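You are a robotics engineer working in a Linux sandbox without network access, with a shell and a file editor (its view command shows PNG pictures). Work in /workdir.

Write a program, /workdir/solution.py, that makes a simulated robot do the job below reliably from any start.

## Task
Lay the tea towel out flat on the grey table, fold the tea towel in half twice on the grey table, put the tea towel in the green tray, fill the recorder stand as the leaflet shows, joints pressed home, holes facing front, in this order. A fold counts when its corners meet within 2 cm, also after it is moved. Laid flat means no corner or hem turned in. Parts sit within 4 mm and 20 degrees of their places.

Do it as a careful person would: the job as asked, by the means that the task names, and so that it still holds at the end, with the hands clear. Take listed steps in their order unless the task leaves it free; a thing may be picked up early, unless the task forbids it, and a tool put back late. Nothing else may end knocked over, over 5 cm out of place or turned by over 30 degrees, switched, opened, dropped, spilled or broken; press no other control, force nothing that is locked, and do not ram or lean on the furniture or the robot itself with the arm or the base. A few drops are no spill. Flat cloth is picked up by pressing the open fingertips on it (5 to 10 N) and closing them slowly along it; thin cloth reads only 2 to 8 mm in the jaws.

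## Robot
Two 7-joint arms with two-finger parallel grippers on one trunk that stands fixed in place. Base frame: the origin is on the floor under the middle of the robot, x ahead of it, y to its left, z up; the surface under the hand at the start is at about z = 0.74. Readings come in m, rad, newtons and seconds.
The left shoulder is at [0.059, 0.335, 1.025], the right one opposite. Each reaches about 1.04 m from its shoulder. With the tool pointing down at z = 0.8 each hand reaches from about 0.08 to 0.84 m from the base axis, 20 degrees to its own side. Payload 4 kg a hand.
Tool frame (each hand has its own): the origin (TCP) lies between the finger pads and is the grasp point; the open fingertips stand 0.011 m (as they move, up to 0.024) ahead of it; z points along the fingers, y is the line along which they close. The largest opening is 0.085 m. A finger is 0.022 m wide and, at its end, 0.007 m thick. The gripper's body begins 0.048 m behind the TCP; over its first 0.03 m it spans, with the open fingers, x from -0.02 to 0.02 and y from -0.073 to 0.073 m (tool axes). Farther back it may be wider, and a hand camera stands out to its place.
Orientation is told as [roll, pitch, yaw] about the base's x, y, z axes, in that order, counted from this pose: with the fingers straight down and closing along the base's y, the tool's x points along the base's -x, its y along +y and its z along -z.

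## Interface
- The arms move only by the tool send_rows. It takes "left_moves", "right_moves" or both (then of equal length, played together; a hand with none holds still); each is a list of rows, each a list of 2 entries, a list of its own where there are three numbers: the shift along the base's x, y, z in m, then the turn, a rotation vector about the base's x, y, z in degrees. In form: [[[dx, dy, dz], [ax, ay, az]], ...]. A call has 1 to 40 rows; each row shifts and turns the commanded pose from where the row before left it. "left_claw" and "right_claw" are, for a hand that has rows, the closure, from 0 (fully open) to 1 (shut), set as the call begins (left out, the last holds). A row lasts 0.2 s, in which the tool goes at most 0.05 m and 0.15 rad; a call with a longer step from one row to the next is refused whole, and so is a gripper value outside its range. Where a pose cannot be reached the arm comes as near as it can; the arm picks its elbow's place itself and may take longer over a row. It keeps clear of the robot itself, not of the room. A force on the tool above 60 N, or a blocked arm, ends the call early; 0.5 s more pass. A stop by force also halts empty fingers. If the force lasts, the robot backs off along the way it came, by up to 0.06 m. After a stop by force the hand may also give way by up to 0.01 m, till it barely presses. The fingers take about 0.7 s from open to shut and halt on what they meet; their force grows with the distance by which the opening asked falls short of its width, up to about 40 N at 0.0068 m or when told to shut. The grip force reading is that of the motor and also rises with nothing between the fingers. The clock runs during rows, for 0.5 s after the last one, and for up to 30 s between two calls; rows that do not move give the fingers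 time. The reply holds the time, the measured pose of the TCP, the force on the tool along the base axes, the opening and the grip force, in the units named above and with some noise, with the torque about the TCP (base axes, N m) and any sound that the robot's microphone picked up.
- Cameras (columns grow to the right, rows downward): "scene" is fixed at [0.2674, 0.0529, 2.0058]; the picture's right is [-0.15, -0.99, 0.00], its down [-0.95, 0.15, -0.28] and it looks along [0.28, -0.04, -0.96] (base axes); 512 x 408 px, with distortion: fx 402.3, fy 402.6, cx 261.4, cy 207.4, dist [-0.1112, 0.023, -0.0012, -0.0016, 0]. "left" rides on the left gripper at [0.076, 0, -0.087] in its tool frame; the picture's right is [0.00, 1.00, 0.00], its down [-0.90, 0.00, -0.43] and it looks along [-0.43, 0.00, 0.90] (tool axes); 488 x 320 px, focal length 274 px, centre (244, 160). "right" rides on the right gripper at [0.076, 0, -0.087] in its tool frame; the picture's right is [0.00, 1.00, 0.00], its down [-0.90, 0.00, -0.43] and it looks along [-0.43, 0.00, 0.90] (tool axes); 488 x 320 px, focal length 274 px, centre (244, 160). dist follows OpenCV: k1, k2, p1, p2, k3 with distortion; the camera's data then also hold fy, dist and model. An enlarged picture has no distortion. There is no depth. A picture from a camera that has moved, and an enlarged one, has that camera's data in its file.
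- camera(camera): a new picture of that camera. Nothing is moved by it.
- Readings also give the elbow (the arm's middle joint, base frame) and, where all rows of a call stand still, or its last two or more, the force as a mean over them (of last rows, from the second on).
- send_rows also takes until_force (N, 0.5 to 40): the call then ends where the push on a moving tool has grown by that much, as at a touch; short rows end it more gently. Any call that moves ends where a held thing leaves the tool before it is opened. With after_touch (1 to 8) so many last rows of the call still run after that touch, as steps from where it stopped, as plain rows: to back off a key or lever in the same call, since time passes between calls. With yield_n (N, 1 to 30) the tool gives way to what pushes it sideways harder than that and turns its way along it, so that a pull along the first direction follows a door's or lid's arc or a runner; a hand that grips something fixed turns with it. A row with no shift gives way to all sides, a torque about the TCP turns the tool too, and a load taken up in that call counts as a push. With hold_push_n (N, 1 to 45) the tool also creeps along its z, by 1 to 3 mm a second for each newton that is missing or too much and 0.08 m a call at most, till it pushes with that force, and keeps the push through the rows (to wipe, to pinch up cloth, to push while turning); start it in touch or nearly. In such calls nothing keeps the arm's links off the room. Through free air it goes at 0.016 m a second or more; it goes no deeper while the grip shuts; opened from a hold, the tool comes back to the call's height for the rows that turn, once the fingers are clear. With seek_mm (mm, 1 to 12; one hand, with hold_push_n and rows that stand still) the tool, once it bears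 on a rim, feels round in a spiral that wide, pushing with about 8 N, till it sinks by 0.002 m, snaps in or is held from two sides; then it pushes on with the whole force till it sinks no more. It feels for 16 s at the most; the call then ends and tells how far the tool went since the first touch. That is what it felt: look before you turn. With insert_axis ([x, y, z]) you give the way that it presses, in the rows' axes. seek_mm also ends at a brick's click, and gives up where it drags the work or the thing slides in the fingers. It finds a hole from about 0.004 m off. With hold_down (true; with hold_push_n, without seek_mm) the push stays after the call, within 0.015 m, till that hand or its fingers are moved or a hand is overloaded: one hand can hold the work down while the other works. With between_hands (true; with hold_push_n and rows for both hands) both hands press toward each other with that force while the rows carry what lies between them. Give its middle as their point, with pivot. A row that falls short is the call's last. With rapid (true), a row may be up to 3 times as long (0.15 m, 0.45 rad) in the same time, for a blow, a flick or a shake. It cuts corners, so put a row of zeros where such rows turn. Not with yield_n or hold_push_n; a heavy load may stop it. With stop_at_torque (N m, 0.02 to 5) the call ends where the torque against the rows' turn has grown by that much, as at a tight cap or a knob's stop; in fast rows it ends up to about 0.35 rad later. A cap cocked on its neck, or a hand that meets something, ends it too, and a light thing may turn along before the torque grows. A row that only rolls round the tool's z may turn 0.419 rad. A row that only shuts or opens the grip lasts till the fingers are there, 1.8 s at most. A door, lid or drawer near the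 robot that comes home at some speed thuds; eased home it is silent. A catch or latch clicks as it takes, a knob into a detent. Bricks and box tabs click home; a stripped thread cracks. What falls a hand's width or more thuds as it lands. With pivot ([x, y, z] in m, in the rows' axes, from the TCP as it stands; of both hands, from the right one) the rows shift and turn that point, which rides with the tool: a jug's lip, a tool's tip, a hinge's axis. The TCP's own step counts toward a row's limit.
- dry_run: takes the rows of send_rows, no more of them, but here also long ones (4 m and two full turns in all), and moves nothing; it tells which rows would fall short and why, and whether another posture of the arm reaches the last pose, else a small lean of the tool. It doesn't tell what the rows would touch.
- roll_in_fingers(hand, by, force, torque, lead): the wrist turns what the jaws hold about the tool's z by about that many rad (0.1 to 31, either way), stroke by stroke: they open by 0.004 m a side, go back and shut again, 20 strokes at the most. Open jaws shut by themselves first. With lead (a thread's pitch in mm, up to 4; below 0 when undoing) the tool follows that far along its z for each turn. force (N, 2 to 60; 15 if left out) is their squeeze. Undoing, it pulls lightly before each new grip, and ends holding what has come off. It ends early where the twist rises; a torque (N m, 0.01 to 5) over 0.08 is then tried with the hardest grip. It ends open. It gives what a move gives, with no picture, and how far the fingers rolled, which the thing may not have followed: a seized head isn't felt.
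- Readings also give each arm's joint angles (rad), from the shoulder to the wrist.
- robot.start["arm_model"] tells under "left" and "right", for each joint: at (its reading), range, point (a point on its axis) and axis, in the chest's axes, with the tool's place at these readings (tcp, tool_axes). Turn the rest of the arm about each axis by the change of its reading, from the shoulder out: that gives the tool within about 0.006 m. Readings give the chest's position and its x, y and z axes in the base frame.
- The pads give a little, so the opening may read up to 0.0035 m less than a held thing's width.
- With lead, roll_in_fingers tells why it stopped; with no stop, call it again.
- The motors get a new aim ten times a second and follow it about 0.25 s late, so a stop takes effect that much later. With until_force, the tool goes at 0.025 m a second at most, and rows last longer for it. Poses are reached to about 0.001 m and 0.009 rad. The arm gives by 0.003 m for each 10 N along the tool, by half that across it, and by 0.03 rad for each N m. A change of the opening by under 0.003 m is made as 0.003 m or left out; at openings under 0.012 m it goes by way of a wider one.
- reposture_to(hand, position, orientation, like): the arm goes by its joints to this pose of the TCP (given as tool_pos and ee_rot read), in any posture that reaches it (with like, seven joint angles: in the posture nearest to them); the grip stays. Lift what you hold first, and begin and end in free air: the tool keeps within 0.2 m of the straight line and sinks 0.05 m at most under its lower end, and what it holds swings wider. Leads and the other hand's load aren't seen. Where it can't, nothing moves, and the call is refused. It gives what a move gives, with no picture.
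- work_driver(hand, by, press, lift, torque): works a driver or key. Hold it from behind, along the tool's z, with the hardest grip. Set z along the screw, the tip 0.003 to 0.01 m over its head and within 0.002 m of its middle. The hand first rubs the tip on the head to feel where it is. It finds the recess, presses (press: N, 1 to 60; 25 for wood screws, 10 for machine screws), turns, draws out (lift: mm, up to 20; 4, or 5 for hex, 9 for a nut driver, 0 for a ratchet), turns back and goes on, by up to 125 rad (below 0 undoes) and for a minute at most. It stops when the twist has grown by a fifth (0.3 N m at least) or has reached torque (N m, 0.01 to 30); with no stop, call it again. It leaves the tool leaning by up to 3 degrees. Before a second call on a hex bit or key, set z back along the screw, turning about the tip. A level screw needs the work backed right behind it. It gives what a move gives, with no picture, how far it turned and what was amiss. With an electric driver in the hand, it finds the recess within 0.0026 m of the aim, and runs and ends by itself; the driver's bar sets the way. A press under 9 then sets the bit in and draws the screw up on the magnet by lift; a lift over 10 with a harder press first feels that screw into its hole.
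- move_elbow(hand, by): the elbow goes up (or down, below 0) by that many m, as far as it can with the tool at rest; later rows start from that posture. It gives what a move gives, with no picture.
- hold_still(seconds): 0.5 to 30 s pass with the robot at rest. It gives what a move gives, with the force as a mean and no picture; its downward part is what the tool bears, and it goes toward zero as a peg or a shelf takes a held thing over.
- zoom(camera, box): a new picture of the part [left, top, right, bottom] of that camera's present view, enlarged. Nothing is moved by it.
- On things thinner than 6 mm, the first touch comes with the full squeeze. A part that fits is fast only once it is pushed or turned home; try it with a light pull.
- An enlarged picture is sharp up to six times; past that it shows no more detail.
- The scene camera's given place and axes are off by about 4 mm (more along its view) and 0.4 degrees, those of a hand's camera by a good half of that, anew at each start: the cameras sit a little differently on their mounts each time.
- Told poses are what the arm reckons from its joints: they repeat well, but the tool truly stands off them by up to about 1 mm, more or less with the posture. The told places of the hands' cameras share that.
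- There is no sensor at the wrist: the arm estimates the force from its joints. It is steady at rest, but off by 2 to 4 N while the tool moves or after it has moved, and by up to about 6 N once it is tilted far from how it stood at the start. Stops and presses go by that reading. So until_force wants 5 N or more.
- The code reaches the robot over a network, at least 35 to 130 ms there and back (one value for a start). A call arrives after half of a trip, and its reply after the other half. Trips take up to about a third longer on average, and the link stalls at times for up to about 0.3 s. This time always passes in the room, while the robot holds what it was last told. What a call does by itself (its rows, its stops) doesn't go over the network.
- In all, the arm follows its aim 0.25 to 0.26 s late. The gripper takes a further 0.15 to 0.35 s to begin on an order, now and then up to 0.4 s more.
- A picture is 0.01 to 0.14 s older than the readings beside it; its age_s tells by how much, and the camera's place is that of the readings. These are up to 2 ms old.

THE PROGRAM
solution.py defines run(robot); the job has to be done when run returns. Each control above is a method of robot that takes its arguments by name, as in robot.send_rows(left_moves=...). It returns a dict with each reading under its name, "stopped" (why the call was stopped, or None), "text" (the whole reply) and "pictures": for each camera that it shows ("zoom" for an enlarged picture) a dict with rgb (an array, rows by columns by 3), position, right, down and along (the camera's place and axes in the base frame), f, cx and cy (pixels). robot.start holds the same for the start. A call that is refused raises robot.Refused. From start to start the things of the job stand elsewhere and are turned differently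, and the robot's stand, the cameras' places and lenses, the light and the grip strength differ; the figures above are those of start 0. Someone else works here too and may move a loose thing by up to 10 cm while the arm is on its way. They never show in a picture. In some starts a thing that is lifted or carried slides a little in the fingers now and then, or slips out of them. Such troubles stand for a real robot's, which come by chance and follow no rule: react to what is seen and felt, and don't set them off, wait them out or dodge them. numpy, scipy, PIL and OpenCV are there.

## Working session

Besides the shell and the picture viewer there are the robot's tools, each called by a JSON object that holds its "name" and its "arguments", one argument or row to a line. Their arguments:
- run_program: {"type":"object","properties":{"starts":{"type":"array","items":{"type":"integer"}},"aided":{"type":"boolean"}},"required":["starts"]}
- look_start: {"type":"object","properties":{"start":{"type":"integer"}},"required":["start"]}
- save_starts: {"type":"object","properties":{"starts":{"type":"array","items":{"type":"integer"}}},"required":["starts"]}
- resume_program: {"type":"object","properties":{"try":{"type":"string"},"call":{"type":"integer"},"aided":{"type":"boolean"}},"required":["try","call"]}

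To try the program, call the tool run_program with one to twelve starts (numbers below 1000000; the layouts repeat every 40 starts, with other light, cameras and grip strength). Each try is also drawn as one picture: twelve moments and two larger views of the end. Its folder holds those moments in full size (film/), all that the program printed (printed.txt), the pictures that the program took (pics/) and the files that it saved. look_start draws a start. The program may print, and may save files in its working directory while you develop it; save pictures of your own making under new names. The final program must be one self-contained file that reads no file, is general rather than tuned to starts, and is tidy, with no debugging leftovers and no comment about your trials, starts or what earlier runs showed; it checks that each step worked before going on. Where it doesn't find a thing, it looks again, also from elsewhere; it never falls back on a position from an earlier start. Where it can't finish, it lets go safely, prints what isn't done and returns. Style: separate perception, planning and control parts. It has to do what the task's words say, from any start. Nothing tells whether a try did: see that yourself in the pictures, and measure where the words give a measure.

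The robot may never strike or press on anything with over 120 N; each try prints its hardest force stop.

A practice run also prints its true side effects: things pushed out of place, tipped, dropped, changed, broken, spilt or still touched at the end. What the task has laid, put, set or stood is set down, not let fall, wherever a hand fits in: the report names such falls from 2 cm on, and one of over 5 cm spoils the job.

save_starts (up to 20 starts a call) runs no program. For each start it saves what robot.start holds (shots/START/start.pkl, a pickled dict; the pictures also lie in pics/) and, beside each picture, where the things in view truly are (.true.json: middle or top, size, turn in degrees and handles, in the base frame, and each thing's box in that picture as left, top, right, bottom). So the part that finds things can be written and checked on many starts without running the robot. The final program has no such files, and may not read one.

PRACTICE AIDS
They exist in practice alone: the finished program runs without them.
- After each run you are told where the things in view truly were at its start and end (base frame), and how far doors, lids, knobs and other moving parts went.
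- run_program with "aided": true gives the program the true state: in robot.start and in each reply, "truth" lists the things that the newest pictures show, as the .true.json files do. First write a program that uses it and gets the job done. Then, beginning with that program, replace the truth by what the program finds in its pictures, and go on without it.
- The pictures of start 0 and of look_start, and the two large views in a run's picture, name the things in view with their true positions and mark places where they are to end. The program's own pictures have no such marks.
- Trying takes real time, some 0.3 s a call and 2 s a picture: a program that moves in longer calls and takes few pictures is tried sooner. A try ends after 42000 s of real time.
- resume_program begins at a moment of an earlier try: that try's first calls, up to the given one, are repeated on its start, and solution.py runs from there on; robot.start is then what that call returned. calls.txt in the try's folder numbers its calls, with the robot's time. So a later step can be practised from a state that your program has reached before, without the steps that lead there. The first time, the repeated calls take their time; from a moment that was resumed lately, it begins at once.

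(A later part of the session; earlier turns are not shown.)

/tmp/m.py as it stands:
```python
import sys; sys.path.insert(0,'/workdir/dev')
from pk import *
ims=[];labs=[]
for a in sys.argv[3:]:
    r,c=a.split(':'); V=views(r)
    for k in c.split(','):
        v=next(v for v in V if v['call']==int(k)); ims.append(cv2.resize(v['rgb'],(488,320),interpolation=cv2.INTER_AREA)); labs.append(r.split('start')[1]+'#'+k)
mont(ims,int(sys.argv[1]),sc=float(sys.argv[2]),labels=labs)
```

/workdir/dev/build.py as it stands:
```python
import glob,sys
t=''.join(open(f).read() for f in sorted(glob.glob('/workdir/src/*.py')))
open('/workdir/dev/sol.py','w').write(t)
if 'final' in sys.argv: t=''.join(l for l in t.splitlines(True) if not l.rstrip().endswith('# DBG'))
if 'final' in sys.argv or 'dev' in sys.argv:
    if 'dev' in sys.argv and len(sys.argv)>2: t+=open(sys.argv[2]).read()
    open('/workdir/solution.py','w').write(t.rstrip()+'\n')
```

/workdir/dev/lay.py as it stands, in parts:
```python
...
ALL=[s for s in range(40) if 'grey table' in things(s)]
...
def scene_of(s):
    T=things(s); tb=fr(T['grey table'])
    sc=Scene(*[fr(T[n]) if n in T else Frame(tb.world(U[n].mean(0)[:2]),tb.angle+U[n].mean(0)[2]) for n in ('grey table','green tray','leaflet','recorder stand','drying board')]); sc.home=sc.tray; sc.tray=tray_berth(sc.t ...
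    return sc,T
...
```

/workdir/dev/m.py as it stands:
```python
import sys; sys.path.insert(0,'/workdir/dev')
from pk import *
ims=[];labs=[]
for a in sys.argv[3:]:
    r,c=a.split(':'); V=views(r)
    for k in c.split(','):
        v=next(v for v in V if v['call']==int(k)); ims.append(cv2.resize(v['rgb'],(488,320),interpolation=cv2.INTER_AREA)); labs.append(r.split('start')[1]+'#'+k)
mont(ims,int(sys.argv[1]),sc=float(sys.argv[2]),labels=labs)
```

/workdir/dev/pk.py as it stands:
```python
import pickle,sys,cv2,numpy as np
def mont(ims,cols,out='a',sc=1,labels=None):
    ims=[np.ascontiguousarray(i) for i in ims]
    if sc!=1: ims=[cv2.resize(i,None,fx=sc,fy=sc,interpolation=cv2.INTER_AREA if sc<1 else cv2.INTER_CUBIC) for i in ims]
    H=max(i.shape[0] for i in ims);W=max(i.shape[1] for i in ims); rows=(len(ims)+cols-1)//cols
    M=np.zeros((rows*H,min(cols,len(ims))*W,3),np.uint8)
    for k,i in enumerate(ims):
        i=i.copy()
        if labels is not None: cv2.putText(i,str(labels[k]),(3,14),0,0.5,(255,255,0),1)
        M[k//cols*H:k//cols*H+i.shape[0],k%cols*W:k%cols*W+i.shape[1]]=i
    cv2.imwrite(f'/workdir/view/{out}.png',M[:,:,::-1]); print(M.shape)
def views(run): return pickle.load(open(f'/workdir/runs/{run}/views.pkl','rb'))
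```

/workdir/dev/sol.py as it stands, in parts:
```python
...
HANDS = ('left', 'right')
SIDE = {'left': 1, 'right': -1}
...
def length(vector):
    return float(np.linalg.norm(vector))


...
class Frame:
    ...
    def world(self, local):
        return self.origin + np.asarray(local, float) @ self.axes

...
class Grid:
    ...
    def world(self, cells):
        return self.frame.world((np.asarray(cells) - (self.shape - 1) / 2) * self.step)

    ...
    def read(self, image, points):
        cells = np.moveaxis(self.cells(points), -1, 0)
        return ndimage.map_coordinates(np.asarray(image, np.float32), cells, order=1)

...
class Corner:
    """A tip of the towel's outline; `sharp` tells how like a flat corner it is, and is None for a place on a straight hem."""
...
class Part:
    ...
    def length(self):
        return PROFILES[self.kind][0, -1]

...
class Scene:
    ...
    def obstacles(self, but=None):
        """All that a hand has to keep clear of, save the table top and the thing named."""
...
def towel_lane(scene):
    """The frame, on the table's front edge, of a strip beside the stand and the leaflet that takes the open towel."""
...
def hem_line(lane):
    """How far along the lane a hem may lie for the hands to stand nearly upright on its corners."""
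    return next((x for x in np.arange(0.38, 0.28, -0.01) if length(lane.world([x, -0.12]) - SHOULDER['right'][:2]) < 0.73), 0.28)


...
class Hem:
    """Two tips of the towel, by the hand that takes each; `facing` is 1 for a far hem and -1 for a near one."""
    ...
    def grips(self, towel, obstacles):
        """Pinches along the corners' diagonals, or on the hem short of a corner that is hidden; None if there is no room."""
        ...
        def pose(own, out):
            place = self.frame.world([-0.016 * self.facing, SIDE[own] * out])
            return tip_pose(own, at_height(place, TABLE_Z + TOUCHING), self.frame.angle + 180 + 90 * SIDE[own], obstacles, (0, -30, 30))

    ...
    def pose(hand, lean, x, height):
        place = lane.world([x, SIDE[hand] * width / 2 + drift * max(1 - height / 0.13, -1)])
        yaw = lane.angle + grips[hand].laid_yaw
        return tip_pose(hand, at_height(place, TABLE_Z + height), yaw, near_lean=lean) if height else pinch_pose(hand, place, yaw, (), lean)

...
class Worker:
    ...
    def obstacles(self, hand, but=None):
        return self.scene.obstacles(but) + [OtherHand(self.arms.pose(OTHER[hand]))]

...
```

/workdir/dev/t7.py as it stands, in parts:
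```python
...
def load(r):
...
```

View /workdir/view/a.png

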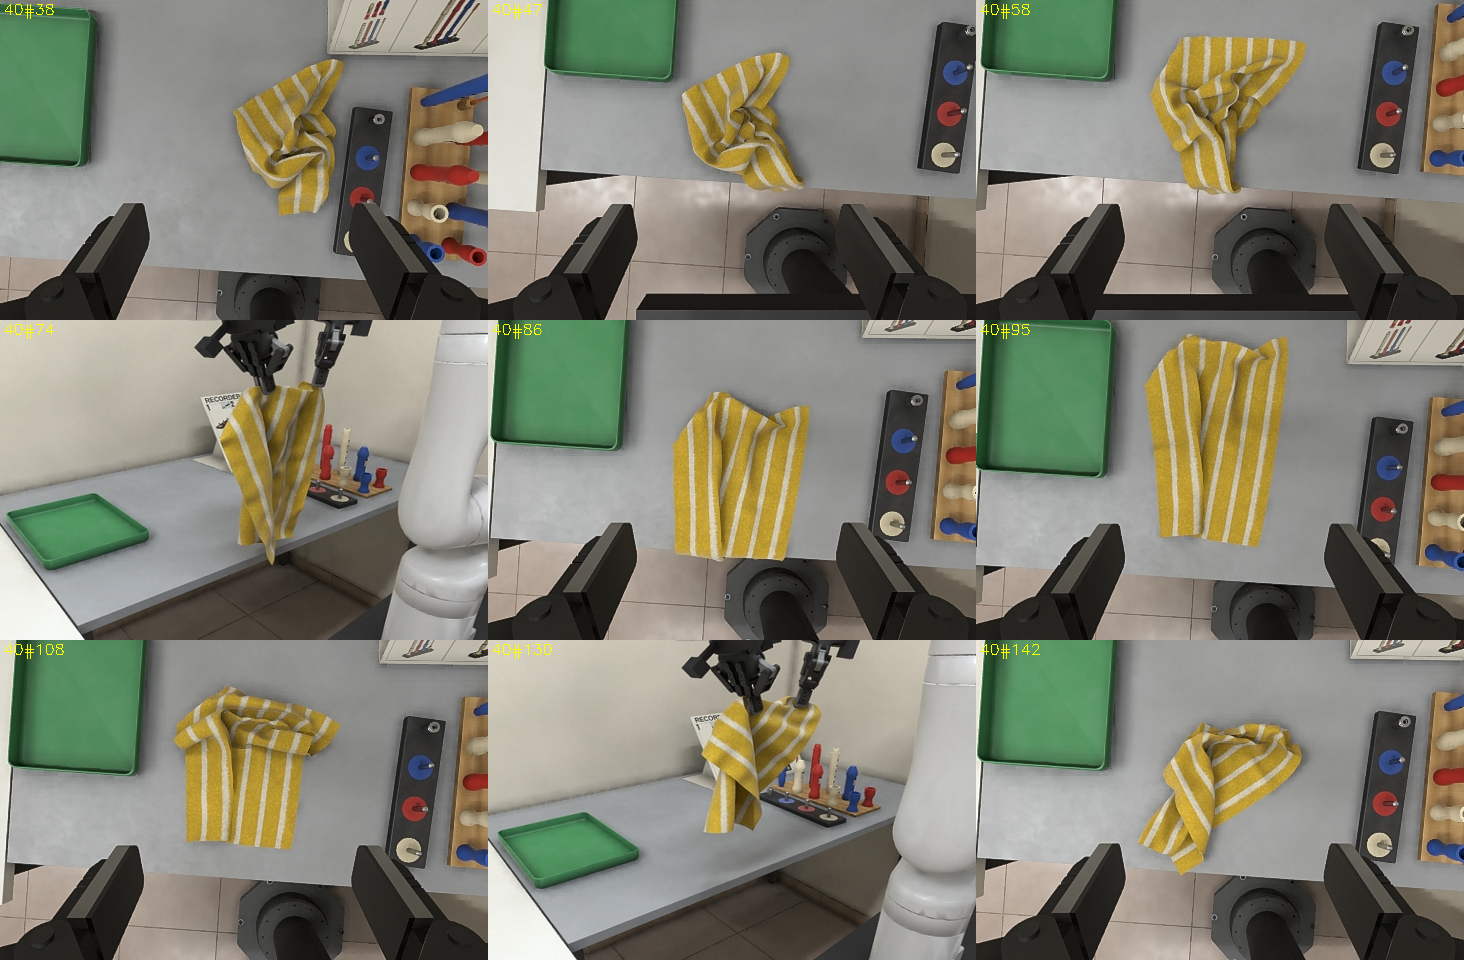

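```bash
cd /workdir && python dev/ts.py 093_start45; python dev/m.py 3 1.0 093_start45:38,60,88,99,112,142,155,166,177
```

```text
== 093_start45
  #37 [2.9] A 0.3  .3 .8 [124,144,112,170,247,106]
 -1 R -.1 .27 -23 [(299,.2),(54,.4)][64,81] | 1 R 1.0 .37 46 [(-55,.7),(87,.6)][83,0] | -> 1 shifted
  #48  A 0.32  .32 .796 [176,95,119,165,182,199]
 1 R 1.0 .2 32 [(-69,.6),(75,.6)][84,1] | -1 R .3 .15 35 [(22,.3),(137,.8)][91,10] | -> 1 pulled
  #59  A 0.36  .37 .799 [175,102,116,205,215,174]
 -1 R .8 .14 19 [(-29,.1),(115,.8)][75,9] | 1 R .7 .26 0 [(250,.5),(76,.5)][89,1] | -> 1 laid
  #87 [2.4,3.6] A 0.64  .65 .774 [279,290,285,117,385,270]
 1 R .3 .26 28 [(219,.5),(161,.4)][133,51] | -1 L -1.5 .09 92 [(42,.2),(143,-.3)][17,96] | -> 1 smoothed
  #98  A 0.85  .83 .77 [307,329,290,155,435,311]
 -1 W 3.7 .1 -5 [(-50,.9),(38,.8)][0,0] | 1 R .7 .41 19 [(220,.5),(117,.5)][135,41] | -> 1 tidied
  #111  A 0.91  .89 .755 [315,383,293,189,485,323]
 -1 W 3.7 .03 0 [(-45,.9),(44,.8)][1,1] | 1 R .6 .42 -6 [(218,.4),(129,.8)][115,1] | -> -1 laid
  #141 [2.9,2.4] A 1.0 [287, 389, 296, 393, 11, 13]  .98 .755 [382,386,284,271,484,463]
 -1 W 3.7 .06 1 [(-42,.8),(42,.9)][4,1] | 1 W 3.2 .45 -1 [(221,.4),(132,.8)][12,2] | -> -1 smoothed
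  #154  A 1.01 [290, 393, 294, 394, 10, 8]  .98 .751 [383,388,286,278,486,469]
 1 W 3.2 .42 -1 [(225,.4),(132,.8)][12,2] | -1 W 3.7 .03 0 [(-43,.8),(42,.8)][3,0] | -> -1 tidied
  #165  A 1.01 [294, 386, 295, 392, 10, 3]  .97 .751 [378,388,286,283,483,470]
 1 W 3.2 .42 0 [(225,.4),(133,.8)][11,1] | -1 W 3.7 .03 1 [(-43,.9),(43,.9)][4,0] | -> 1 straightened
  #176  A 0.79 [294, 308, 295, 300, 9, 4]  .78 .764 [301,297,288,282,419,406]
 -1 W 3.7 .03 2 [(-41,.8),(44,.8)][3,0] | 1 W 3.3 .33 -1 [(216,.5),(135,.8)][11,1] | -> 1 laid
  #206 [4.3,2.4] A 0.83 [283, 317, 298, 330, 7, 16]  .81 .76 [306,328,292,275,436,414]
    TROUBLE the towel does not lie flat
    NOTE ['the towel does not lie folded in the tray (the towel does not lie flat)']
  end #220 [[2.9]]
(960, 1464, 3)
```

View /workdir/view/a.png

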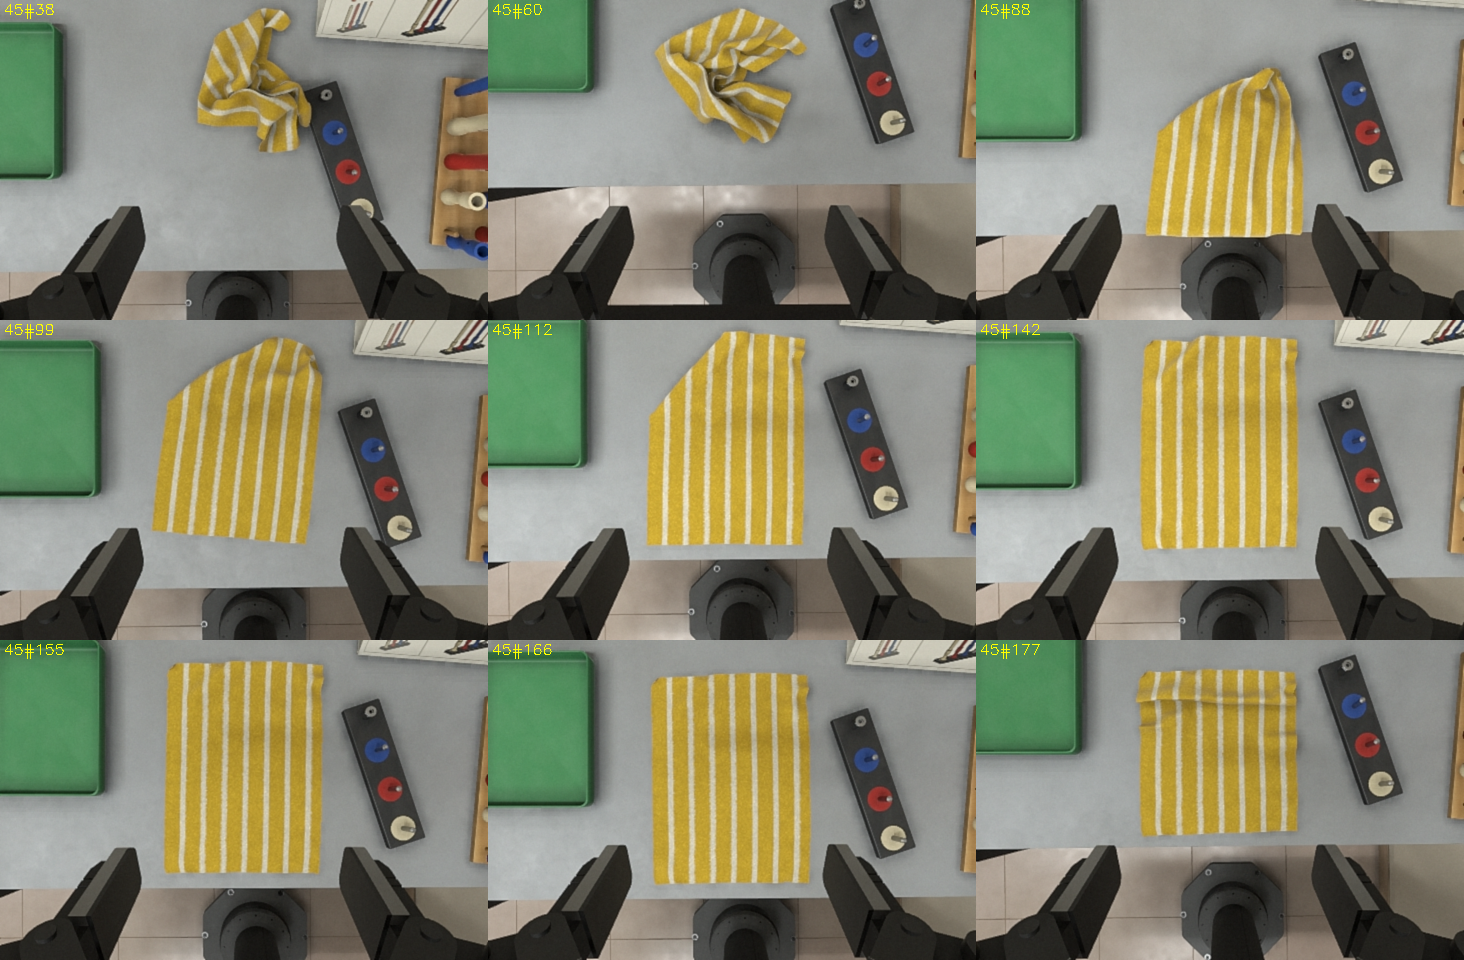

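```bash
cd /workdir && cat dev/z.py; python - <<'E'
import pickle
V=pickle.load(open(f'/workdir/runs/093_start45/views.pkl','rb'))
for v in V:
    if v['call'] in (142,155,166,168): 
        T=v['truth']['tea towel']; print(v['call'],v['rgb'].shape,T)
E
```

```text
"""z.py cols scale RUN:call:x0,y0,x1,y1(fractions) ..."""
import sys; sys.path.insert(0,'/workdir/dev')
from pk import *
ims=[];labs=[];C={}
for a in sys.argv[3:]:
    r,c,b=a.split(':'); V=C.setdefault(r,None) or views(r); C[r]=V; b=eval(b)
    for k in c.split(','):
        v=next(v for v in V if v['call']==int(k)); H,W=v['rgb'].shape[:2]; im=v['rgb'][int(b[1]*H):int(b[3]*H),int(b[0]*W):int(b[2]*W)]
        ims.append(cv2.resize(im,None,fx=640/im.shape[0],fy=640/im.shape[0],interpolation=cv2.INTER_CUBIC)[:640]); labs.append(r.split('start')[1]+'#'+k)
mont(ims,int(sys.argv[1]),sc=float(sys.argv[2]),labels=labs)
142 (320, 488, 3) {'name': 'tea towel', 'centre': [0.676, 0.051, 0.742], 'corners': [[0.48, -0.091, 0.746], [0.866, -0.095, 0.745], [0.854, 0.188, 0.741], [0.477, 0.193, 0.744]], 'top_z': 0.755, 'own_corners': [[0.477, 0.193, 0.744], [0.48, -0.091, 0.746], [0.866, -0.095, 0.745], [0.859, 0.176, 0.751]], 'lies_open': 0.98}
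155 (320, 488, 3) {'name': 'tea towel', 'centre': [0.645, 0.048, 0.741], 'corners': [[0.447, -0.093, 0.746], [0.835, -0.1, 0.744], [0.825, 0.19, 0.741], [0.447, 0.193, 0.744]], 'top_z': 0.751, 'own_corners': [[0.447, 0.193, 0.744], [0.447, -0.093, 0.746], [0.835, -0.1, 0.744], [0.83, 0.178, 0.751]], 'lies_open': 0.98}
166 (320, 488, 3) {'name': 'tea towel', 'centre': [0.643, 0.052, 0.741], 'corners': [[0.448, -0.093, 0.746], [0.836, -0.093, 0.742], [0.834, 0.185, 0.741], [0.446, 0.193, 0.744]], 'top_z': 0.751, 'own_corners': [[0.446, 0.193, 0.744], [0.448, -0.093, 0.746], [0.836, -0.093, 0.742], [0.824, 0.19, 0.75]], 'lies_open': 0.97}
168 (320, 488, 3) {'name': 'tea towel', 'centre': [0.643, 0.052, 0.741], 'corners': [[0.448, -0.093, 0.746], [0.836, -0.093, 0.742], [0.834, 0.185, 0.741], [0.446, 0.193, 0.744]], 'top_z': 0.751, 'own_corners': [[0.446, 0.193, 0.744], [0.448, -0.093, 0.746], [0.836, -0.093, 0.742], [0.824, 0.19, 0.75]], 'lies_open': 0.97}
```

```bash
cd /workdir && python dev/z.py 2 0.6 093_start45:142,155,166:0.28,0.02,0.55,0.3 093_start45:168:0.25,0.0,0.55,0.3
```

```text
(768, 1168, 3)
```

View /workdir/view/a.png

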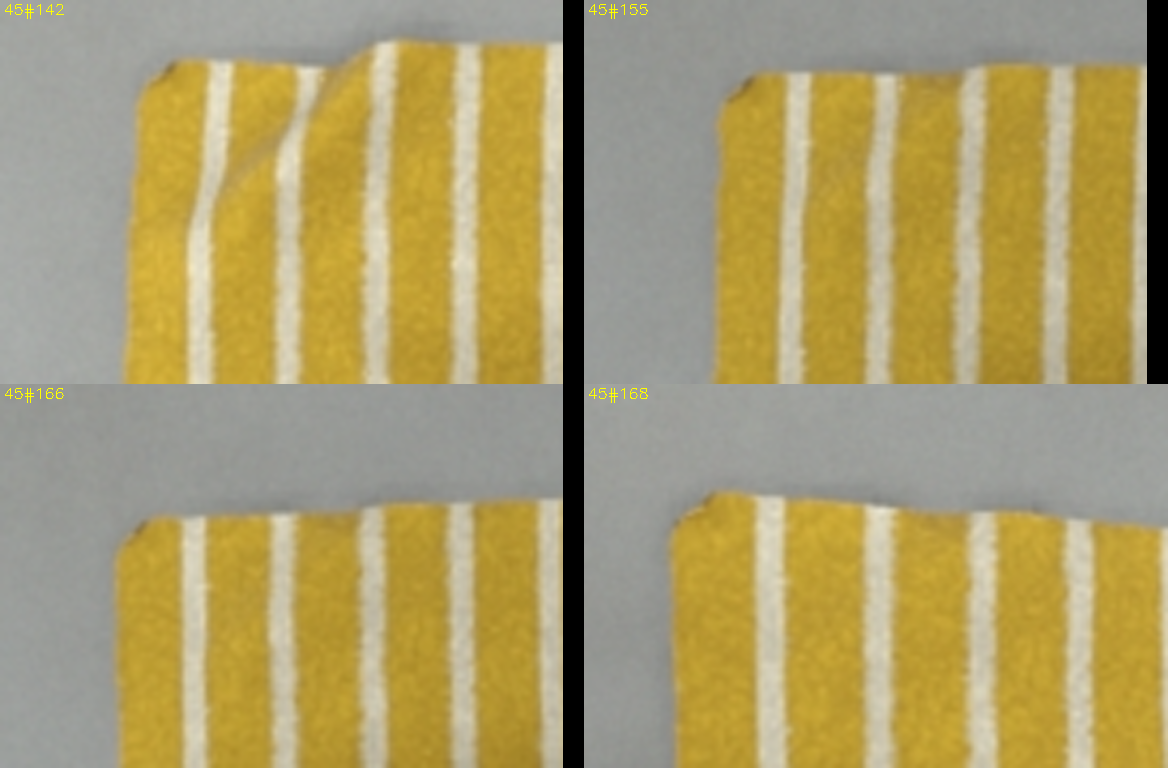

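```bash
cd /workdir && python dev/ts.py 093_start48; python dev/m.py 3 1.0 093_start48:37,48,64,81,99,130,158,188,215
```

```text
== 093_start48
  #36 [2.7] A 0.3  .3 .795 [162,118,88,180,206,133]
 -1 L .7 .3 95 [(-22,.9),(135,.3)][3,54] | 1 W 3.4 .33 56 [(-43,.8),(125,.6)][0,51] | -> 1 straightened
  #47  A 0.33  .35 .803 [277,113,114,279,215,222]
 1 W 3.6 .33 1 [(233,.8),(116,.7)][0,37] | -1 L .1 .23 63 [(-43,.9),(124,.3)][2,38] | -> 1 laid
  #75 [2.7,3.5] A 0.58  .58 .785 [367,127,212,251,335,281]
 1 R 1.4 .33 9 [(218,.8),(152,.8)][0,46] | -1 R 1.0 .04 40 [(-17,.8),(73,.7)][0,96] | -> 1 smoothed
  #87  A 0.7  .7 .772 [376,209,206,258,396,313]
 -1 R 1.0 .07 26 [(-27,.9),(61,.8)][1,94] | 1 W 3.6 .41 15 [(225,.9),(160,.7)][0,45] | -> 1 straightened
  #98  A 0.59  .6 .785 [354,109,209,286,313,300]
 1 W 3.3 .34 2 [(229,.8),(125,.5)][0,46] | -1 R 1.0 .06 30 [(-22,.9),(64,.8)][2,95] | -> 1 laid
  #129 [6.7,7.6],[2.7,4.3] A 0.7  .7 .773 [365,141,248,275,376,301]
 -1 W 3.3 .07 43 [(-26,.8),(71,.6)][1,64] | 1 W 3.4 .33 7 [(221,.8),(144,.6)][1,45] | -> 1 smoothed
  #144  A 0.88  .87 .76 [396,208,252,289,414,369]
 1 W 3.6 .42 0 [(219,.8),(136,.8)][1,47] | -1 W 3.4 .09 25 [(-40,.9),(51,.6)][2,61] | -> 1 tidied
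  #157  A 0.88  .88 .76 [397,209,253,290,410,378]
 1 W 3.6 .35 -24 [(196,.8),(112,.8)][2,50] | -1 W 2.8 .02 -1 [(-59,.2),(29,.6)][10,62] | -> 1 laid
  #187 [2.7,3.2] A 0.86 [294, 331, 294, 337, 12, 85]  .87 .76 [363,291,288,286,387,473]
 -1 R -6.2 .33 1 [(218,.3),(141,.3)][0,52] | 1 W 3.5 .33 1 [(218,.8),(135,.7)][1,51] | -> 1 smoothed
  #203  A 0.92 [295, 393, 290, 327, 12, 38]  .91 .761 [396,294,283,288,412,476]
 -1 W 3.7 .05 10 [(-41,.9),(45,.8)][2,4] | 1 W 3.5 .42 0 [(219,.8),(134,.7)][1,52] | -> 1 tidied
  #216  A 0.93 [292, 395, 292, 332, 9, 39]  .92 .762 [396,293,292,288,412,480]
    TROUBLE the towel does not lie flat
    NOTE ['the towel does not lie folded in the tray (the towel does not lie flat)']
  end #227 [[2.7]]
(960, 1464, 3)
```

View /workdir/view/a.png

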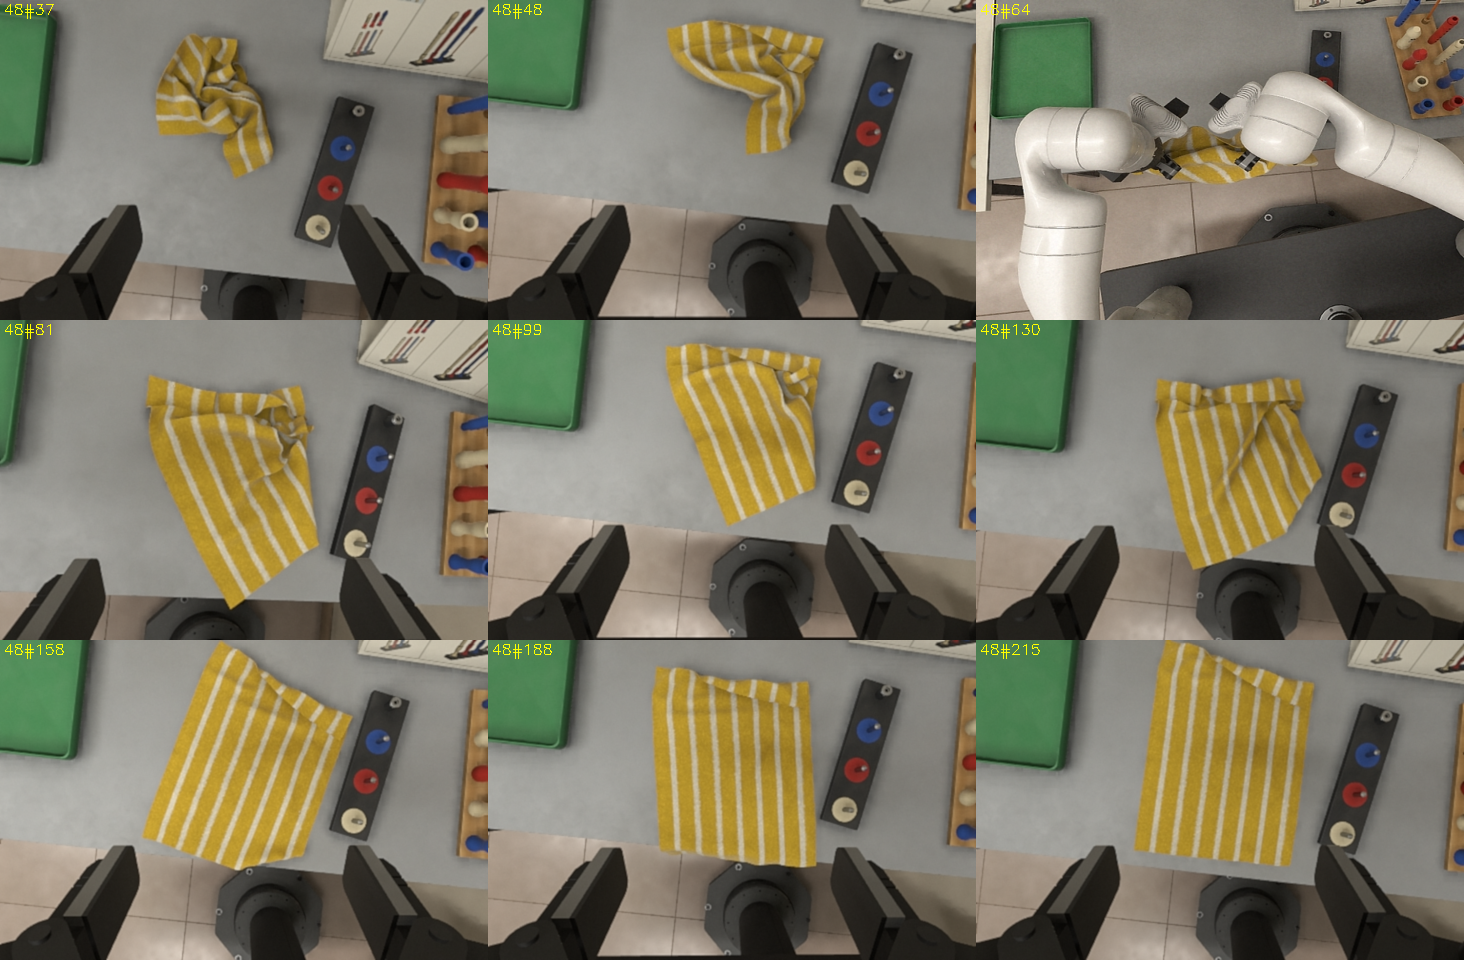

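```bash
cd /workdir; cat dev/t24.py dev/t25.py dev/t19.py; ls dev/*.pkl; cat dev/t18.py | head -30
```

```text
"""cache of hem features over recorded states -> hemfeat.pkl"""
from t19 import *
import os
F=pickle.load(open('hemfeat.pkl','rb')) if os.path.exists('hemfeat.pkl') else {}
for run in sys.argv[1:]:
    for c,sc,lane,tw,C in states(run):
        if (run,c) in F: continue
        corners, marks, pairs = tw.corners(), tw.stripe_ends(), []
        for i, j in itertools.permutations({i for i, _ in corners}, 2):
            a, b = corners[i, -1], corners[j, 1]; bt = np.arange(i, i + (j - i) % len(marks)) % len(marks)
            way, chord = cv2.arcLength(tw.outline[bt][::5].astype(np.float32), False), length(a.tip - b.tip)
            d=[np.linalg.norm(C[:,:2]-k.tip,axis=1) for k in (a,b)]
            off=min(max(d[0][p],d[1][q]) for p,q in ((0,1),(1,0),(2,3),(3,2)))
            if .15<chord<.32: pairs.append(dict(s=(a.sharp,b.sharp),h=(a.height,b.height),way=way,chord=chord,n=marks[bt].sum(),off=off,ang=wrap(bearing(b.tip-a.tip)-90-lane.angle),area=tw.area/.1139))
        F[run,c]=pairs
pickle.dump(F,open('hemfeat.pkl','wb'))
import pickle
F=pickle.load(open('hemfeat.pkl','rb')); n=[0,0]
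for (run,c),P in F.items():
    for p in P:
        m=sum(p['s'])-.2*abs(p['n']-7)-10*max(0,p['way']-.31); w=p['way']
        whole=p['n']>6.5 and ((m>.65 and .25<w<.307) or m>1.35)
        true=p['off']<.018
        if whole and true: n[0]+=1
        if whole!=true and (whole or m>.5): print('FP' if whole else 'FN',run.replace('_start','_'),c,('%.2f s%.2f,%.2f h%d,%d c%d w%d n%.1f off%d a%d A%.2f'%(m,*p['s'],1000*p['h'][0],1000*p['h'][1],1000*p['chord'],1000*w,p['n'],1000*p['off'],p['ang'],p['area'])).replace('0.','.'))
print(n)
import sys,re; sys.path.insert(0,'/workdir/dev')
from pk import *
from sol import *
def states(run):
    V=views(run); L=open(f'/workdir/runs/{run}/log.txt').read().splitlines(); 
    fr=pickle.load(open(sorted(__import__('glob').glob('/workdir/runs/*_'+run.split('_')[1]+'/state.pkl'))[-1],'rb'))[2]; sc=Scene(*[Frame(*f) for f in fr[:5]]); sc.tray=tray_berth(sc.table); lane=towel_lane(sc)
    for l in L:
        if l.strip().startswith('#'): n=int(l.split()[0][1:])
        if l.startswith('SEE'): c=n+1
        if l.startswith('HEM'):
            i=next(i for i,v in enumerate(V) if v['call']==c); P,A=(Picture(v,v['mount'],v['grey']) for v in V[i:i+2]); T=V[i]['truth'].get('tea towel')
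            yield c,sc,lane,Towel([P],Frame(np.array(T['centre'][:2]),lane.angle),A if V[i+1]['call']<=c+2 else None),np.array(T['own_corners'])
if __name__=='__main__':
  for run in sys.argv[1:]:
    for c,sc,lane,tw,C in states(run):
        who=lambda k:'%d@%d s%.2f f%.2f'%(np.linalg.norm(C[:,:2]-k.tip,axis=1).argmin(),1000*np.linalg.norm(C[:,:2]-k.tip,axis=1).min(),k.sharp,k.free)
        print(run[9:],c,' || '.join('%.2f %s, %s c%d a%d'%(m,who(b),who(a),1000*length(a.tip-b.tip),wrap(bearing(b.tip-a.tip)-90-lane.angle)) for m,a,b in sorted(tw.hems(),key=lambda h:-h[0])[:3]).replace('0.','.'))
dev/hemfeat.pkl
from t14 import *
lim=np.degrees(st['arm_model']['right']['range'])
for s in (map(int,sys.argv[1:]) if sys.argv[1:] else ALL):
    sc,T=scene_of(s); L=towel_lane(sc); ly=sc.table.local(L.origin)[1]; E=ledge(sc.table,max(ly+.08,.22)); ob=sc.obstacles()
    try:
        tray_slide([sc.home,sc.tray])
        sh=Sheet(Frame(L.world([.223,0]),L.angle).corners(TOWEL_SIZE),0); f=folding(sh,L,ob)
        right=f[-1]['right']; tip=right.backed(-FINGERTIP).p
        holder = right.shifted(at_height(0.006 * L.axes[0], TABLE_Z + TOUCHING + 0.003 - tip[2]))
        half = Frame(Frame(tip[:2], L.angle).world([0.024, -CREASE_INSET['right']] + HALF_SIZE * [-0.5, 0.5]), L.angle)
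        goal = Frame(at_ledge(E,HALF_SIZE), E.angle - 90)
        t=turning(half,goal,holder,ob); li,shut=scooping(E,.022)
        fl=flipping(E,{'left':(-.009,-.012),'right':(-.012,-.177)},{'left':.25,'right':.25})
        out_=[fl[-1]['left'].shifted(at_height(.025*E.axes[1],.008))]
        vp=viewpoint('left',at_height(goal.origin,CLOTH_Z),270,15,.42,ob+[OtherHand(t[-1]['right'])])
        E1=E; E=ledge(sc.table,ly+.035); Q0=at_ledge(E,QUARTER_SIZE); d=dragging(E1.world([.195,-.1]),Q0,90,ob); vp2=viewpoint("left",at_height(Q0,CLOTH_Z),270,15,.42,ob); li2,shut2=scooping(E,.022)
        b=sc.tray; sc.tray=Frame(Q0+.26*E.axes[0],E.angle); ts=tray_slide([b,Frame(sc.table.world([sc.table.local(sc.tray.origin)[0],.4725]),E.angle),sc.tray]); ob2=sc.obstacles()
        so=stowing(E,{'left':np.array([-.009,-.022]),'right':np.array([.002,-.13])},np.array([.26,0])); n=nipping(E,E.world([-.025,-.146]))
    except Trouble as e: import traceback; print(s,e,[f.name+str(f.lineno) for f in traceback.extract_tb(e.__traceback__)],sc.home,sc.tray); continue
    out='%2d e%.2f y%.2f %d%s'%(s,L.origin[0],sc.table.local(E.origin)[1],vp is not None,d and list(d[0])[0][0])
    for h,o,way in (("left",ob,[vp,side_pose("left",E1,(.1,.04,.2)),*li,shut[0],*[l['left'] for l in fl],*out_]),('right',ob,[l['right'] for l in t+fl]),('left',ob2,[vp2,side_pose('left',E,(.1,.04,.2)),shut2[0],*[l["left"] for l in so]]),('right',ob2,[n,*[l['right'] for l in so]])):
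        q,H=home(h); q=CH[h].untwisting(track(h,q,[H,way[0]])[-1])[-1]; Q=np.array(track(h,q,way)); D=np.degrees(Q)
        m=np.minimum(D-lim[:,0],lim[:,1]-D); P=np.array([fk(h,q)[0] for q in Q])
        arm=np.concatenate([np.linspace(p[3],p[5],6) for p in P]); arm=np.c_[arm,np.full(len(arm),.05)]
        hc=min(clearance(placed(hand_balls(SCOOP_OPENING if any(p is x for x in li) else .016),p),o) for p in way)
        out+='|j%d:%2d t%2d a%3d h%3d'%(m.min(0).argmin()+1,m.min(),np.abs(D[:,2]).max(),1000*clearance(arm,o),1000*hc)
    print(out)
tb=Block(sc.table,TABLE_SIZE,TABLE_Z); print([round(clearance(placed(hand_balls(SCOOP_OPENING),p),[tb]),4) for p in li],[round(clearance(placed(hand_balls(0),l['left']),[tb]),4) for l in fl+so])
```

```bash
cd /workdir/dev && python - <<'E'
s=open('t19.py').read()
s=s.replace("if l.startswith('HEM'):","if l.startswith('HEM') and c!=done:").replace("            i=next(i for i,v in enumerate(V) if v['call']==c);","            done=c; i=next(i for i,v in enumerate(V) if v['call']==c);").replace("    for l in L:\n","    done=None\n    for l in L:\n")
open('t19.py','w').write(s)
E
cd /workdir; python dev/build.py; cd dev; time python t24.py 093_start{40,45,46,48,52,65}; python t25.py; cat t14.py | head -20
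cat > t26.py <<'E'
from t14 import *
for s in ALL:
    sc,T=scene_of(s); L=towel_lane(sc); ob=sc.obstacles(); o=[]
    for x in (.42,.38,.35):
        C={h:Corner(L.world([x,SIDE[h]*.146]),L.angle-SIDE[h]*135,.8) for h in HANDS}; H=Hem(C,1,3,True); g=H.grips(None,ob)
        o.append(g and [int(length(k.pose.lean)) for k in g.values()])
    print(s,'%.2f %.2f'%(L.origin[0],hem_line(L)),*o,end=' | ')
E
python t26.py
```

```text
FP 070_1 76 1.65 s.84,.81 h0,4 c292 w295 n7.0 off19 a-179 A.76
FN 070_30 129 .76 s.52,.84 h2,4 c177 w174 n4.0 off1 a129 A.46
FN 070_30 142 .92 s.69,.84 h0,4 c175 w180 n4.0 off1 a141 A.48
FN 070_30 152 1.02 s.78,.84 h0,2 c177 w182 n4.0 off1 a130 A.51
FN 070_30 164 .99 s.74,.85 h2,2 c181 w186 n4.0 off2 a55 A.44
FP 070_30 164 .75 s.57,.18 h4,12 c254 w304 n7.0 off138 a-71 A.44
FN 070_30 174 .99 s.75,.84 h2,4 c181 w181 n4.0 off2 a8 A.43
FP 070_30 212 1.69 s.87,.82 h2,4 c289 w290 n7.0 off21 a179 A.72
FN 073_13 47 .99 s.86,.73 h0,2 c153 w201 n4.0 off3 a-107 A.35
FN 073_13 58 .74 s.86,.48 h2,4 c153 w201 n4.0 off3 a-107 A.40
FN 073_17 37 .52 s.68,-.16 h6,12 c211 w261 n7.0 off10 a60 A.23
FN 073_17 48 .56 s.70,-.14 h0,0 c266 w270 n7.0 off8 a16 A.40
FN 073_30 77 .56 s.74,-.17 h4,12 c228 w249 n7.0 off13 a-3 A.64
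FP 073_30 77 1.05 s.74,.51 h4,6 c273 w300 n8.0 off41 a0 A.64
FP 073_5 49 .68 s-.08,.76 h26,10 c219 w275 n7.0 off104 a-49 A.37
FN 073_5 49 1.09 s.86,.63 h2,10 c164 w188 n5.0 off1 a-116 A.37
FN 073_5 62 .79 s.86,.52 h0,0 c177 w194 n4.0 off5 a-121 A.34
FN 073_9 76 1.30 s.62,.88 h2,0 c266 w279 n6.0 off1 a-2 A.78
FN 073_9 76 1.45 s.88,.77 h0,4 c261 w264 n6.0 off14 a-167 A.78
FN 073_9 87 1.48 s.88,.80 h0,4 c261 w261 n6.0 off14 a-176 A.91
FP 089_17 145 1.30 s.52,.78 h6,4 c290 w299 n7.0 off41 a172 A.97
FP 089_17 156 1.46 s.66,.79 h14,4 c288 w290 n7.0 off29 a-178 A.97
FP 089_17 165 1.65 s.83,.82 h2,8 c292 w293 n7.0 off20 a-178 A.86
FN 090_49 77 1.46 s.88,.78 h0,4 c262 w261 n6.0 off14 a-169 A.79
FN 090_49 77 .95 s.27,.87 h0,0 c264 w277 n6.0 off3 a-7 A.79
FN 090_49 89 1.45 s.88,.77 h0,6 c256 w254 n6.0 off14 a-176 A.89
FN 090_49 100 1.46 s.90,.76 h0,4 c258 w254 n6.0 off15 a-175 A.81
FN 090_49 131 1.49 s.88,.81 h0,4 c262 w262 n6.0 off13 a-173 A.85
FN 090_49 142 1.49 s.88,.81 h12,8 c257 w259 n6.0 off12 a-178 A.91
FN 090_49 156 1.48 s.88,.80 h0,4 c262 w261 n6.0 off14 a-178 A.83
FN 090_49 184 1.49 s.89,.80 h0,4 c263 w263 n6.0 off14 a-172 A.85
FN 090_49 198 1.48 s.87,.80 h0,8 c262 w260 n6.0 off13 a-176 A.89
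FN 090_49 209 1.47 s.88,.80 h0,4 c263 w259 n6.0 off14 a-176 A.83
FP 090_49 240 1.04 s.17,.86 h0,0 c290 w305 n7.0 off22 a-2 A.86
FN 090_49 240 1.47 s.88,.80 h0,6 c261 w265 n6.0 off13 a-170 A.86
FN 090_49 251 1.49 s.88,.81 h0,6 c262 w259 n6.0 off14 a-176 A.90
FN 090_49 265 1.48 s.88,.80 h0,6 c261 w264 n6.0 off15 a-176 A.83
FP 090_49 293 .97 s.10,.87 h0,0 c282 w303 n7.0 off25 a-5 A.86
FN 090_49 293 1.50 s.89,.81 h0,8 c262 w264 n6.0 off12 a-171 A.86
FN 090_49 307 1.50 s.87,.83 h0,8 c262 w265 n6.0 off12 a-175 A.90
FN 090_49 318 1.49 s.87,.82 h0,6 c263 w265 n6.0 off13 a-175 A.83
FN 090_49 349 1.49 s.88,.80 h0,8 c262 w263 n6.0 off12 a-171 A.85
FN 090_49 362 1.48 s.88,.80 h0,4 c260 w260 n6.0 off14 a-168 A.86
FN 090_49 378 1.39 s.83,.76 h0,6 c249 w249 n6.0 off13 a-179 A.90
FN 090_49 489 .97 s.86,.70 h2,12 c169 w184 n4.0 off14 a-143 A.58
FN 090_49 503 1.14 s.87,.68 h2,14 c175 w196 n5.0 off14 a-138 A.60
FN 090_49 512 1.38 s.86,.72 h0,6 c254 w250 n6.0 off14 a-146 A.64
FN 090_49 523 1.20 s.82,.59 h0,8 c255 w261 n6.0 off9 a-176 A.62
FP 090_49 551 .83 s.08,.75 h12,8 c286 w294 n7.0 off35 a8 A.73
FP 090_49 562 .86 s.28,.58 h10,10 c288 w305 n7.0 off41 a24 A.75
FP 090_49 737 .75 s.20,.55 h14,10 c256 w275 n7.0 off48 a32 A.70
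FN 090_65 83 .81 s.58,.43 h4,2 c253 w260 n6.0 off12 a-4 A.76
FN 090_65 83 .75 s.58,.37 h4,6 c262 w290 n6.0 off12 a0 A.76
FN 090_65 83 1.40 s.85,.75 h2,10 c260 w263 n6.0 off14 a-179 A.76
FN 090_65 358 .74 s.45,.29 h2,2 c221 w232 n7.0 off12 a-179 A.69
FN 090_65 369 .87 s.39,.68 h2,2 c214 w208 n6.0 off6 a177 A.78
FN 090_65 421 .98 s.64,.66 h0,4 c234 w241 n5.4 off10 a-177 A.76
FN 090_65 430 .90 s.41,.69 h8,2 c216 w206 n6.0 off5 a-179 A.83
FN 090_65 439 1.36 s.80,.76 h2,2 c233 w237 n6.0 off17 a-179 A.64
FN 093_40 95 1.12 s.69,.84 h0,0 c183 w179 n5.0 off2 a177 A.72
FN 093_40 108 1.28 s.84,.84 h2,2 c193 w189 n5.0 off3 a179 A.54
FP 093_40 142 .92 s.37,.55 h0,0 c254 w286 n7.0 off75 a19 A.37
FP 093_40 173 .65 s.13,.52 h6,2 c261 w269 n7.0 off73 a21 A.53
FN 093_45 155 .58 s.81,-.23 h4,0 c292 w301 n7.0 off13 a2 A1.01
FP 093_48 37 1.38 s.59,.79 h12,0 c226 w289 n7.0 off51 a55 A.30
FP 093_48 48 1.55 s.73,.82 h14,0 c288 w296 n7.0 off37 a1 A.33
FP 093_48 88 1.58 s.73,.85 h2,0 c244 w252 n7.0 off45 a15 A.70
FP 093_48 99 1.33 s.52,.81 h2,0 c289 w289 n7.0 off45 a1 A.59
FN 093_48 130 .75 s-.04,.78 h6,0 c275 w309 n7.0 off14 a0 A.70
FP 093_48 130 1.35 s.57,.78 h4,0 c265 w271 n7.0 off45 a6 A.70
FP 093_48 145 1.39 s.88,.57 h2,14 c298 w316 n7.0 off61 a-154 A.88
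FP 093_48 145 1.63 s.82,.80 h6,0 c283 w286 n7.0 off47 a0 A.88
FP 093_48 158 1.57 s.78,.79 h4,0 c285 w289 n7.0 off50 a-23 A.88
FP 093_48 158 .85 s.25,.60 h0,0 c292 w295 n7.0 off62 a179 A.88
FP 093_48 188 1.48 s.72,.76 h0,0 c283 w285 n7.0 off51 a0 A.86
FP 093_48 188 1.65 s.84,.81 h0,0 c293 w297 n7.0 off18 a-179 A.86
FP 093_48 204 1.49 s.69,.80 h0,0 c285 w284 n7.0 off52 a0 A.92
FN 093_52 77 .51 s.88,-.16 h0,0 c239 w248 n6.0 off17 a176 A.67
FN 093_65 81 .95 s.43,.72 h2,2 c253 w255 n6.0 off3 a-3 A.51
FN 093_65 92 1.17 s.52,.85 h4,8 c249 w260 n6.0 off4 a3 A.59
[94, 0]
from lay import *
st=pickle.load(open('/workdir/shots/0/start.pkl','rb'))
CH={h:Chain(st['arm_model'][h],st['chest position']) for h in HANDS}
def fk(h,q):
    c=CH[h]; P,A=c.joints(q); R=np.eye(3)
    for a,d in zip(c.axes,np.degrees(q-c.zero)): R=R@turned(a,d)
    return P,R@np.array(st['arm_model'][h]['tool_axes']).T
def track(h,q,poses):
    out=[]
    for a,b in zip(poses,poses[1:]):
        for t in np.linspace(0,1,int(length(b.p-a.p)/.015+a.turn_to(b)/4)+2)[1:]:
            g=a.toward(b,t)
            for _ in range(2):
                P,R=fk(h,q); q=q+np.linalg.pinv(CH[h].jacobian(q),.01)@np.r_[g.p-P[7],Rotation.from_matrix(g.axes@R.T).as_rotvec()]
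        out.append(q)
    return out
def side_pose0(hand,L,x,y,h,lean,psi,roll):
    s=SIDE[hand]
    return Pose(at_height(L.world([x,y]),TABLE_Z+h),L.angle+180+s*roll,lean*heading(L.angle-s*(90-psi))).backed(.024)
def home(h):
0 0.39 0.33 [8, 13] [0, 7] [0, 3] | 1 0.40 0.32 [8, 18] [0, 10] [0, 4] | 2 0.32 0.38 [0, 2] [0, 0] [0, 0] | 3 0.30 0.38 [0, 0] [0, 0] [0, 0] | 4 0.30 0.34 [0, 12] [0, 6] [0, 2] | 5 0.42 0.32 [13, 20] [6, 12] [0, 6] | 6 0.25 0.38 [0, 4] [0, 0] [0, 0] | 7 0.40 0.34 [10, 11] [2, 5] [0, 0] | 8 0.39 0.32 [8, 16] [0, 8] [0, 4] | 9 0.28 0.38 [0, 0] [0, 0] [0, 0] | 10 0.36 0.35 [0, 12] [0, 4] [0, 0] | 11 0.32 0.32 [0, 16] [0, 10] [0, 4] | 12 0.33 0.35 [0, 12] [0, 4] [0, 0] | 13 0.27 0.38 [0, 0] [0, 0] [0, 0] | 14 0.38 0.34 [2, 14] [0, 6] [0, 2] | 15 0.32 0.37 [0, 7] [0, 1] [0, 0] | 17 0.44 0.31 [24, 20] [14, 12] [6, 6] | 18 0.33 0.38 [0, 0] [0, 0] [0, 0] | 19 0.33 0.38 [0, 0] [0, 0] [0, 0] | 20 0.26 0.38 [0, 2] [0, 0] [0, 0] | 21 0.33 0.38 [0, 1] [0, 0] [0, 0] | 22 0.26 0.38 [0, 6] [0, 0] [0, 0] | 23 0.40 0.29 [10, 20] [0, 13] [0, 10] | 24 0.30 0.38 [0, 4] [0, 0] [0, 0] | 25 0.23 0.34 [0, 12] [0, 6] [0, 2] | 26 0.34 0.34 [0, 12] [0, 6] [0, 2] | 28 0.35 0.32 [0, 18] [0, 10] [0, 6] | 29 0.32 0.37 [0, 8] [0, 2] [0, 0] | 30 0.45 0.28 [22, 27] [10, 21] [4, 15] | 31 0.31 0.38 [0, 0] [0, 0] [0, 0] | 32 0.42 0.32 [18, 15] [8, 10] [0, 3] | 33 0.26 0.35 [0, 12] [0, 6] [0, 2] | 34 0.36 0.33 [0, 14] [0, 8] [0, 2] | 35 0.41 0.36 [16, 10] [6, 3] [0, 0] | 36 0.27 0.38 [0, 4] [0, 0] [0, 0] | 37 0.44 0.28 [18, 30] [8, 22] [0, 16] | 38 0.35 0.33 [0, 16] [0, 8] [0, 2] | 39 0.34 0.35 [0, 12] [0, 6] [0, 0] | 
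real	0m29.485s
user	0m29.471s
sys	0m0.216s
```

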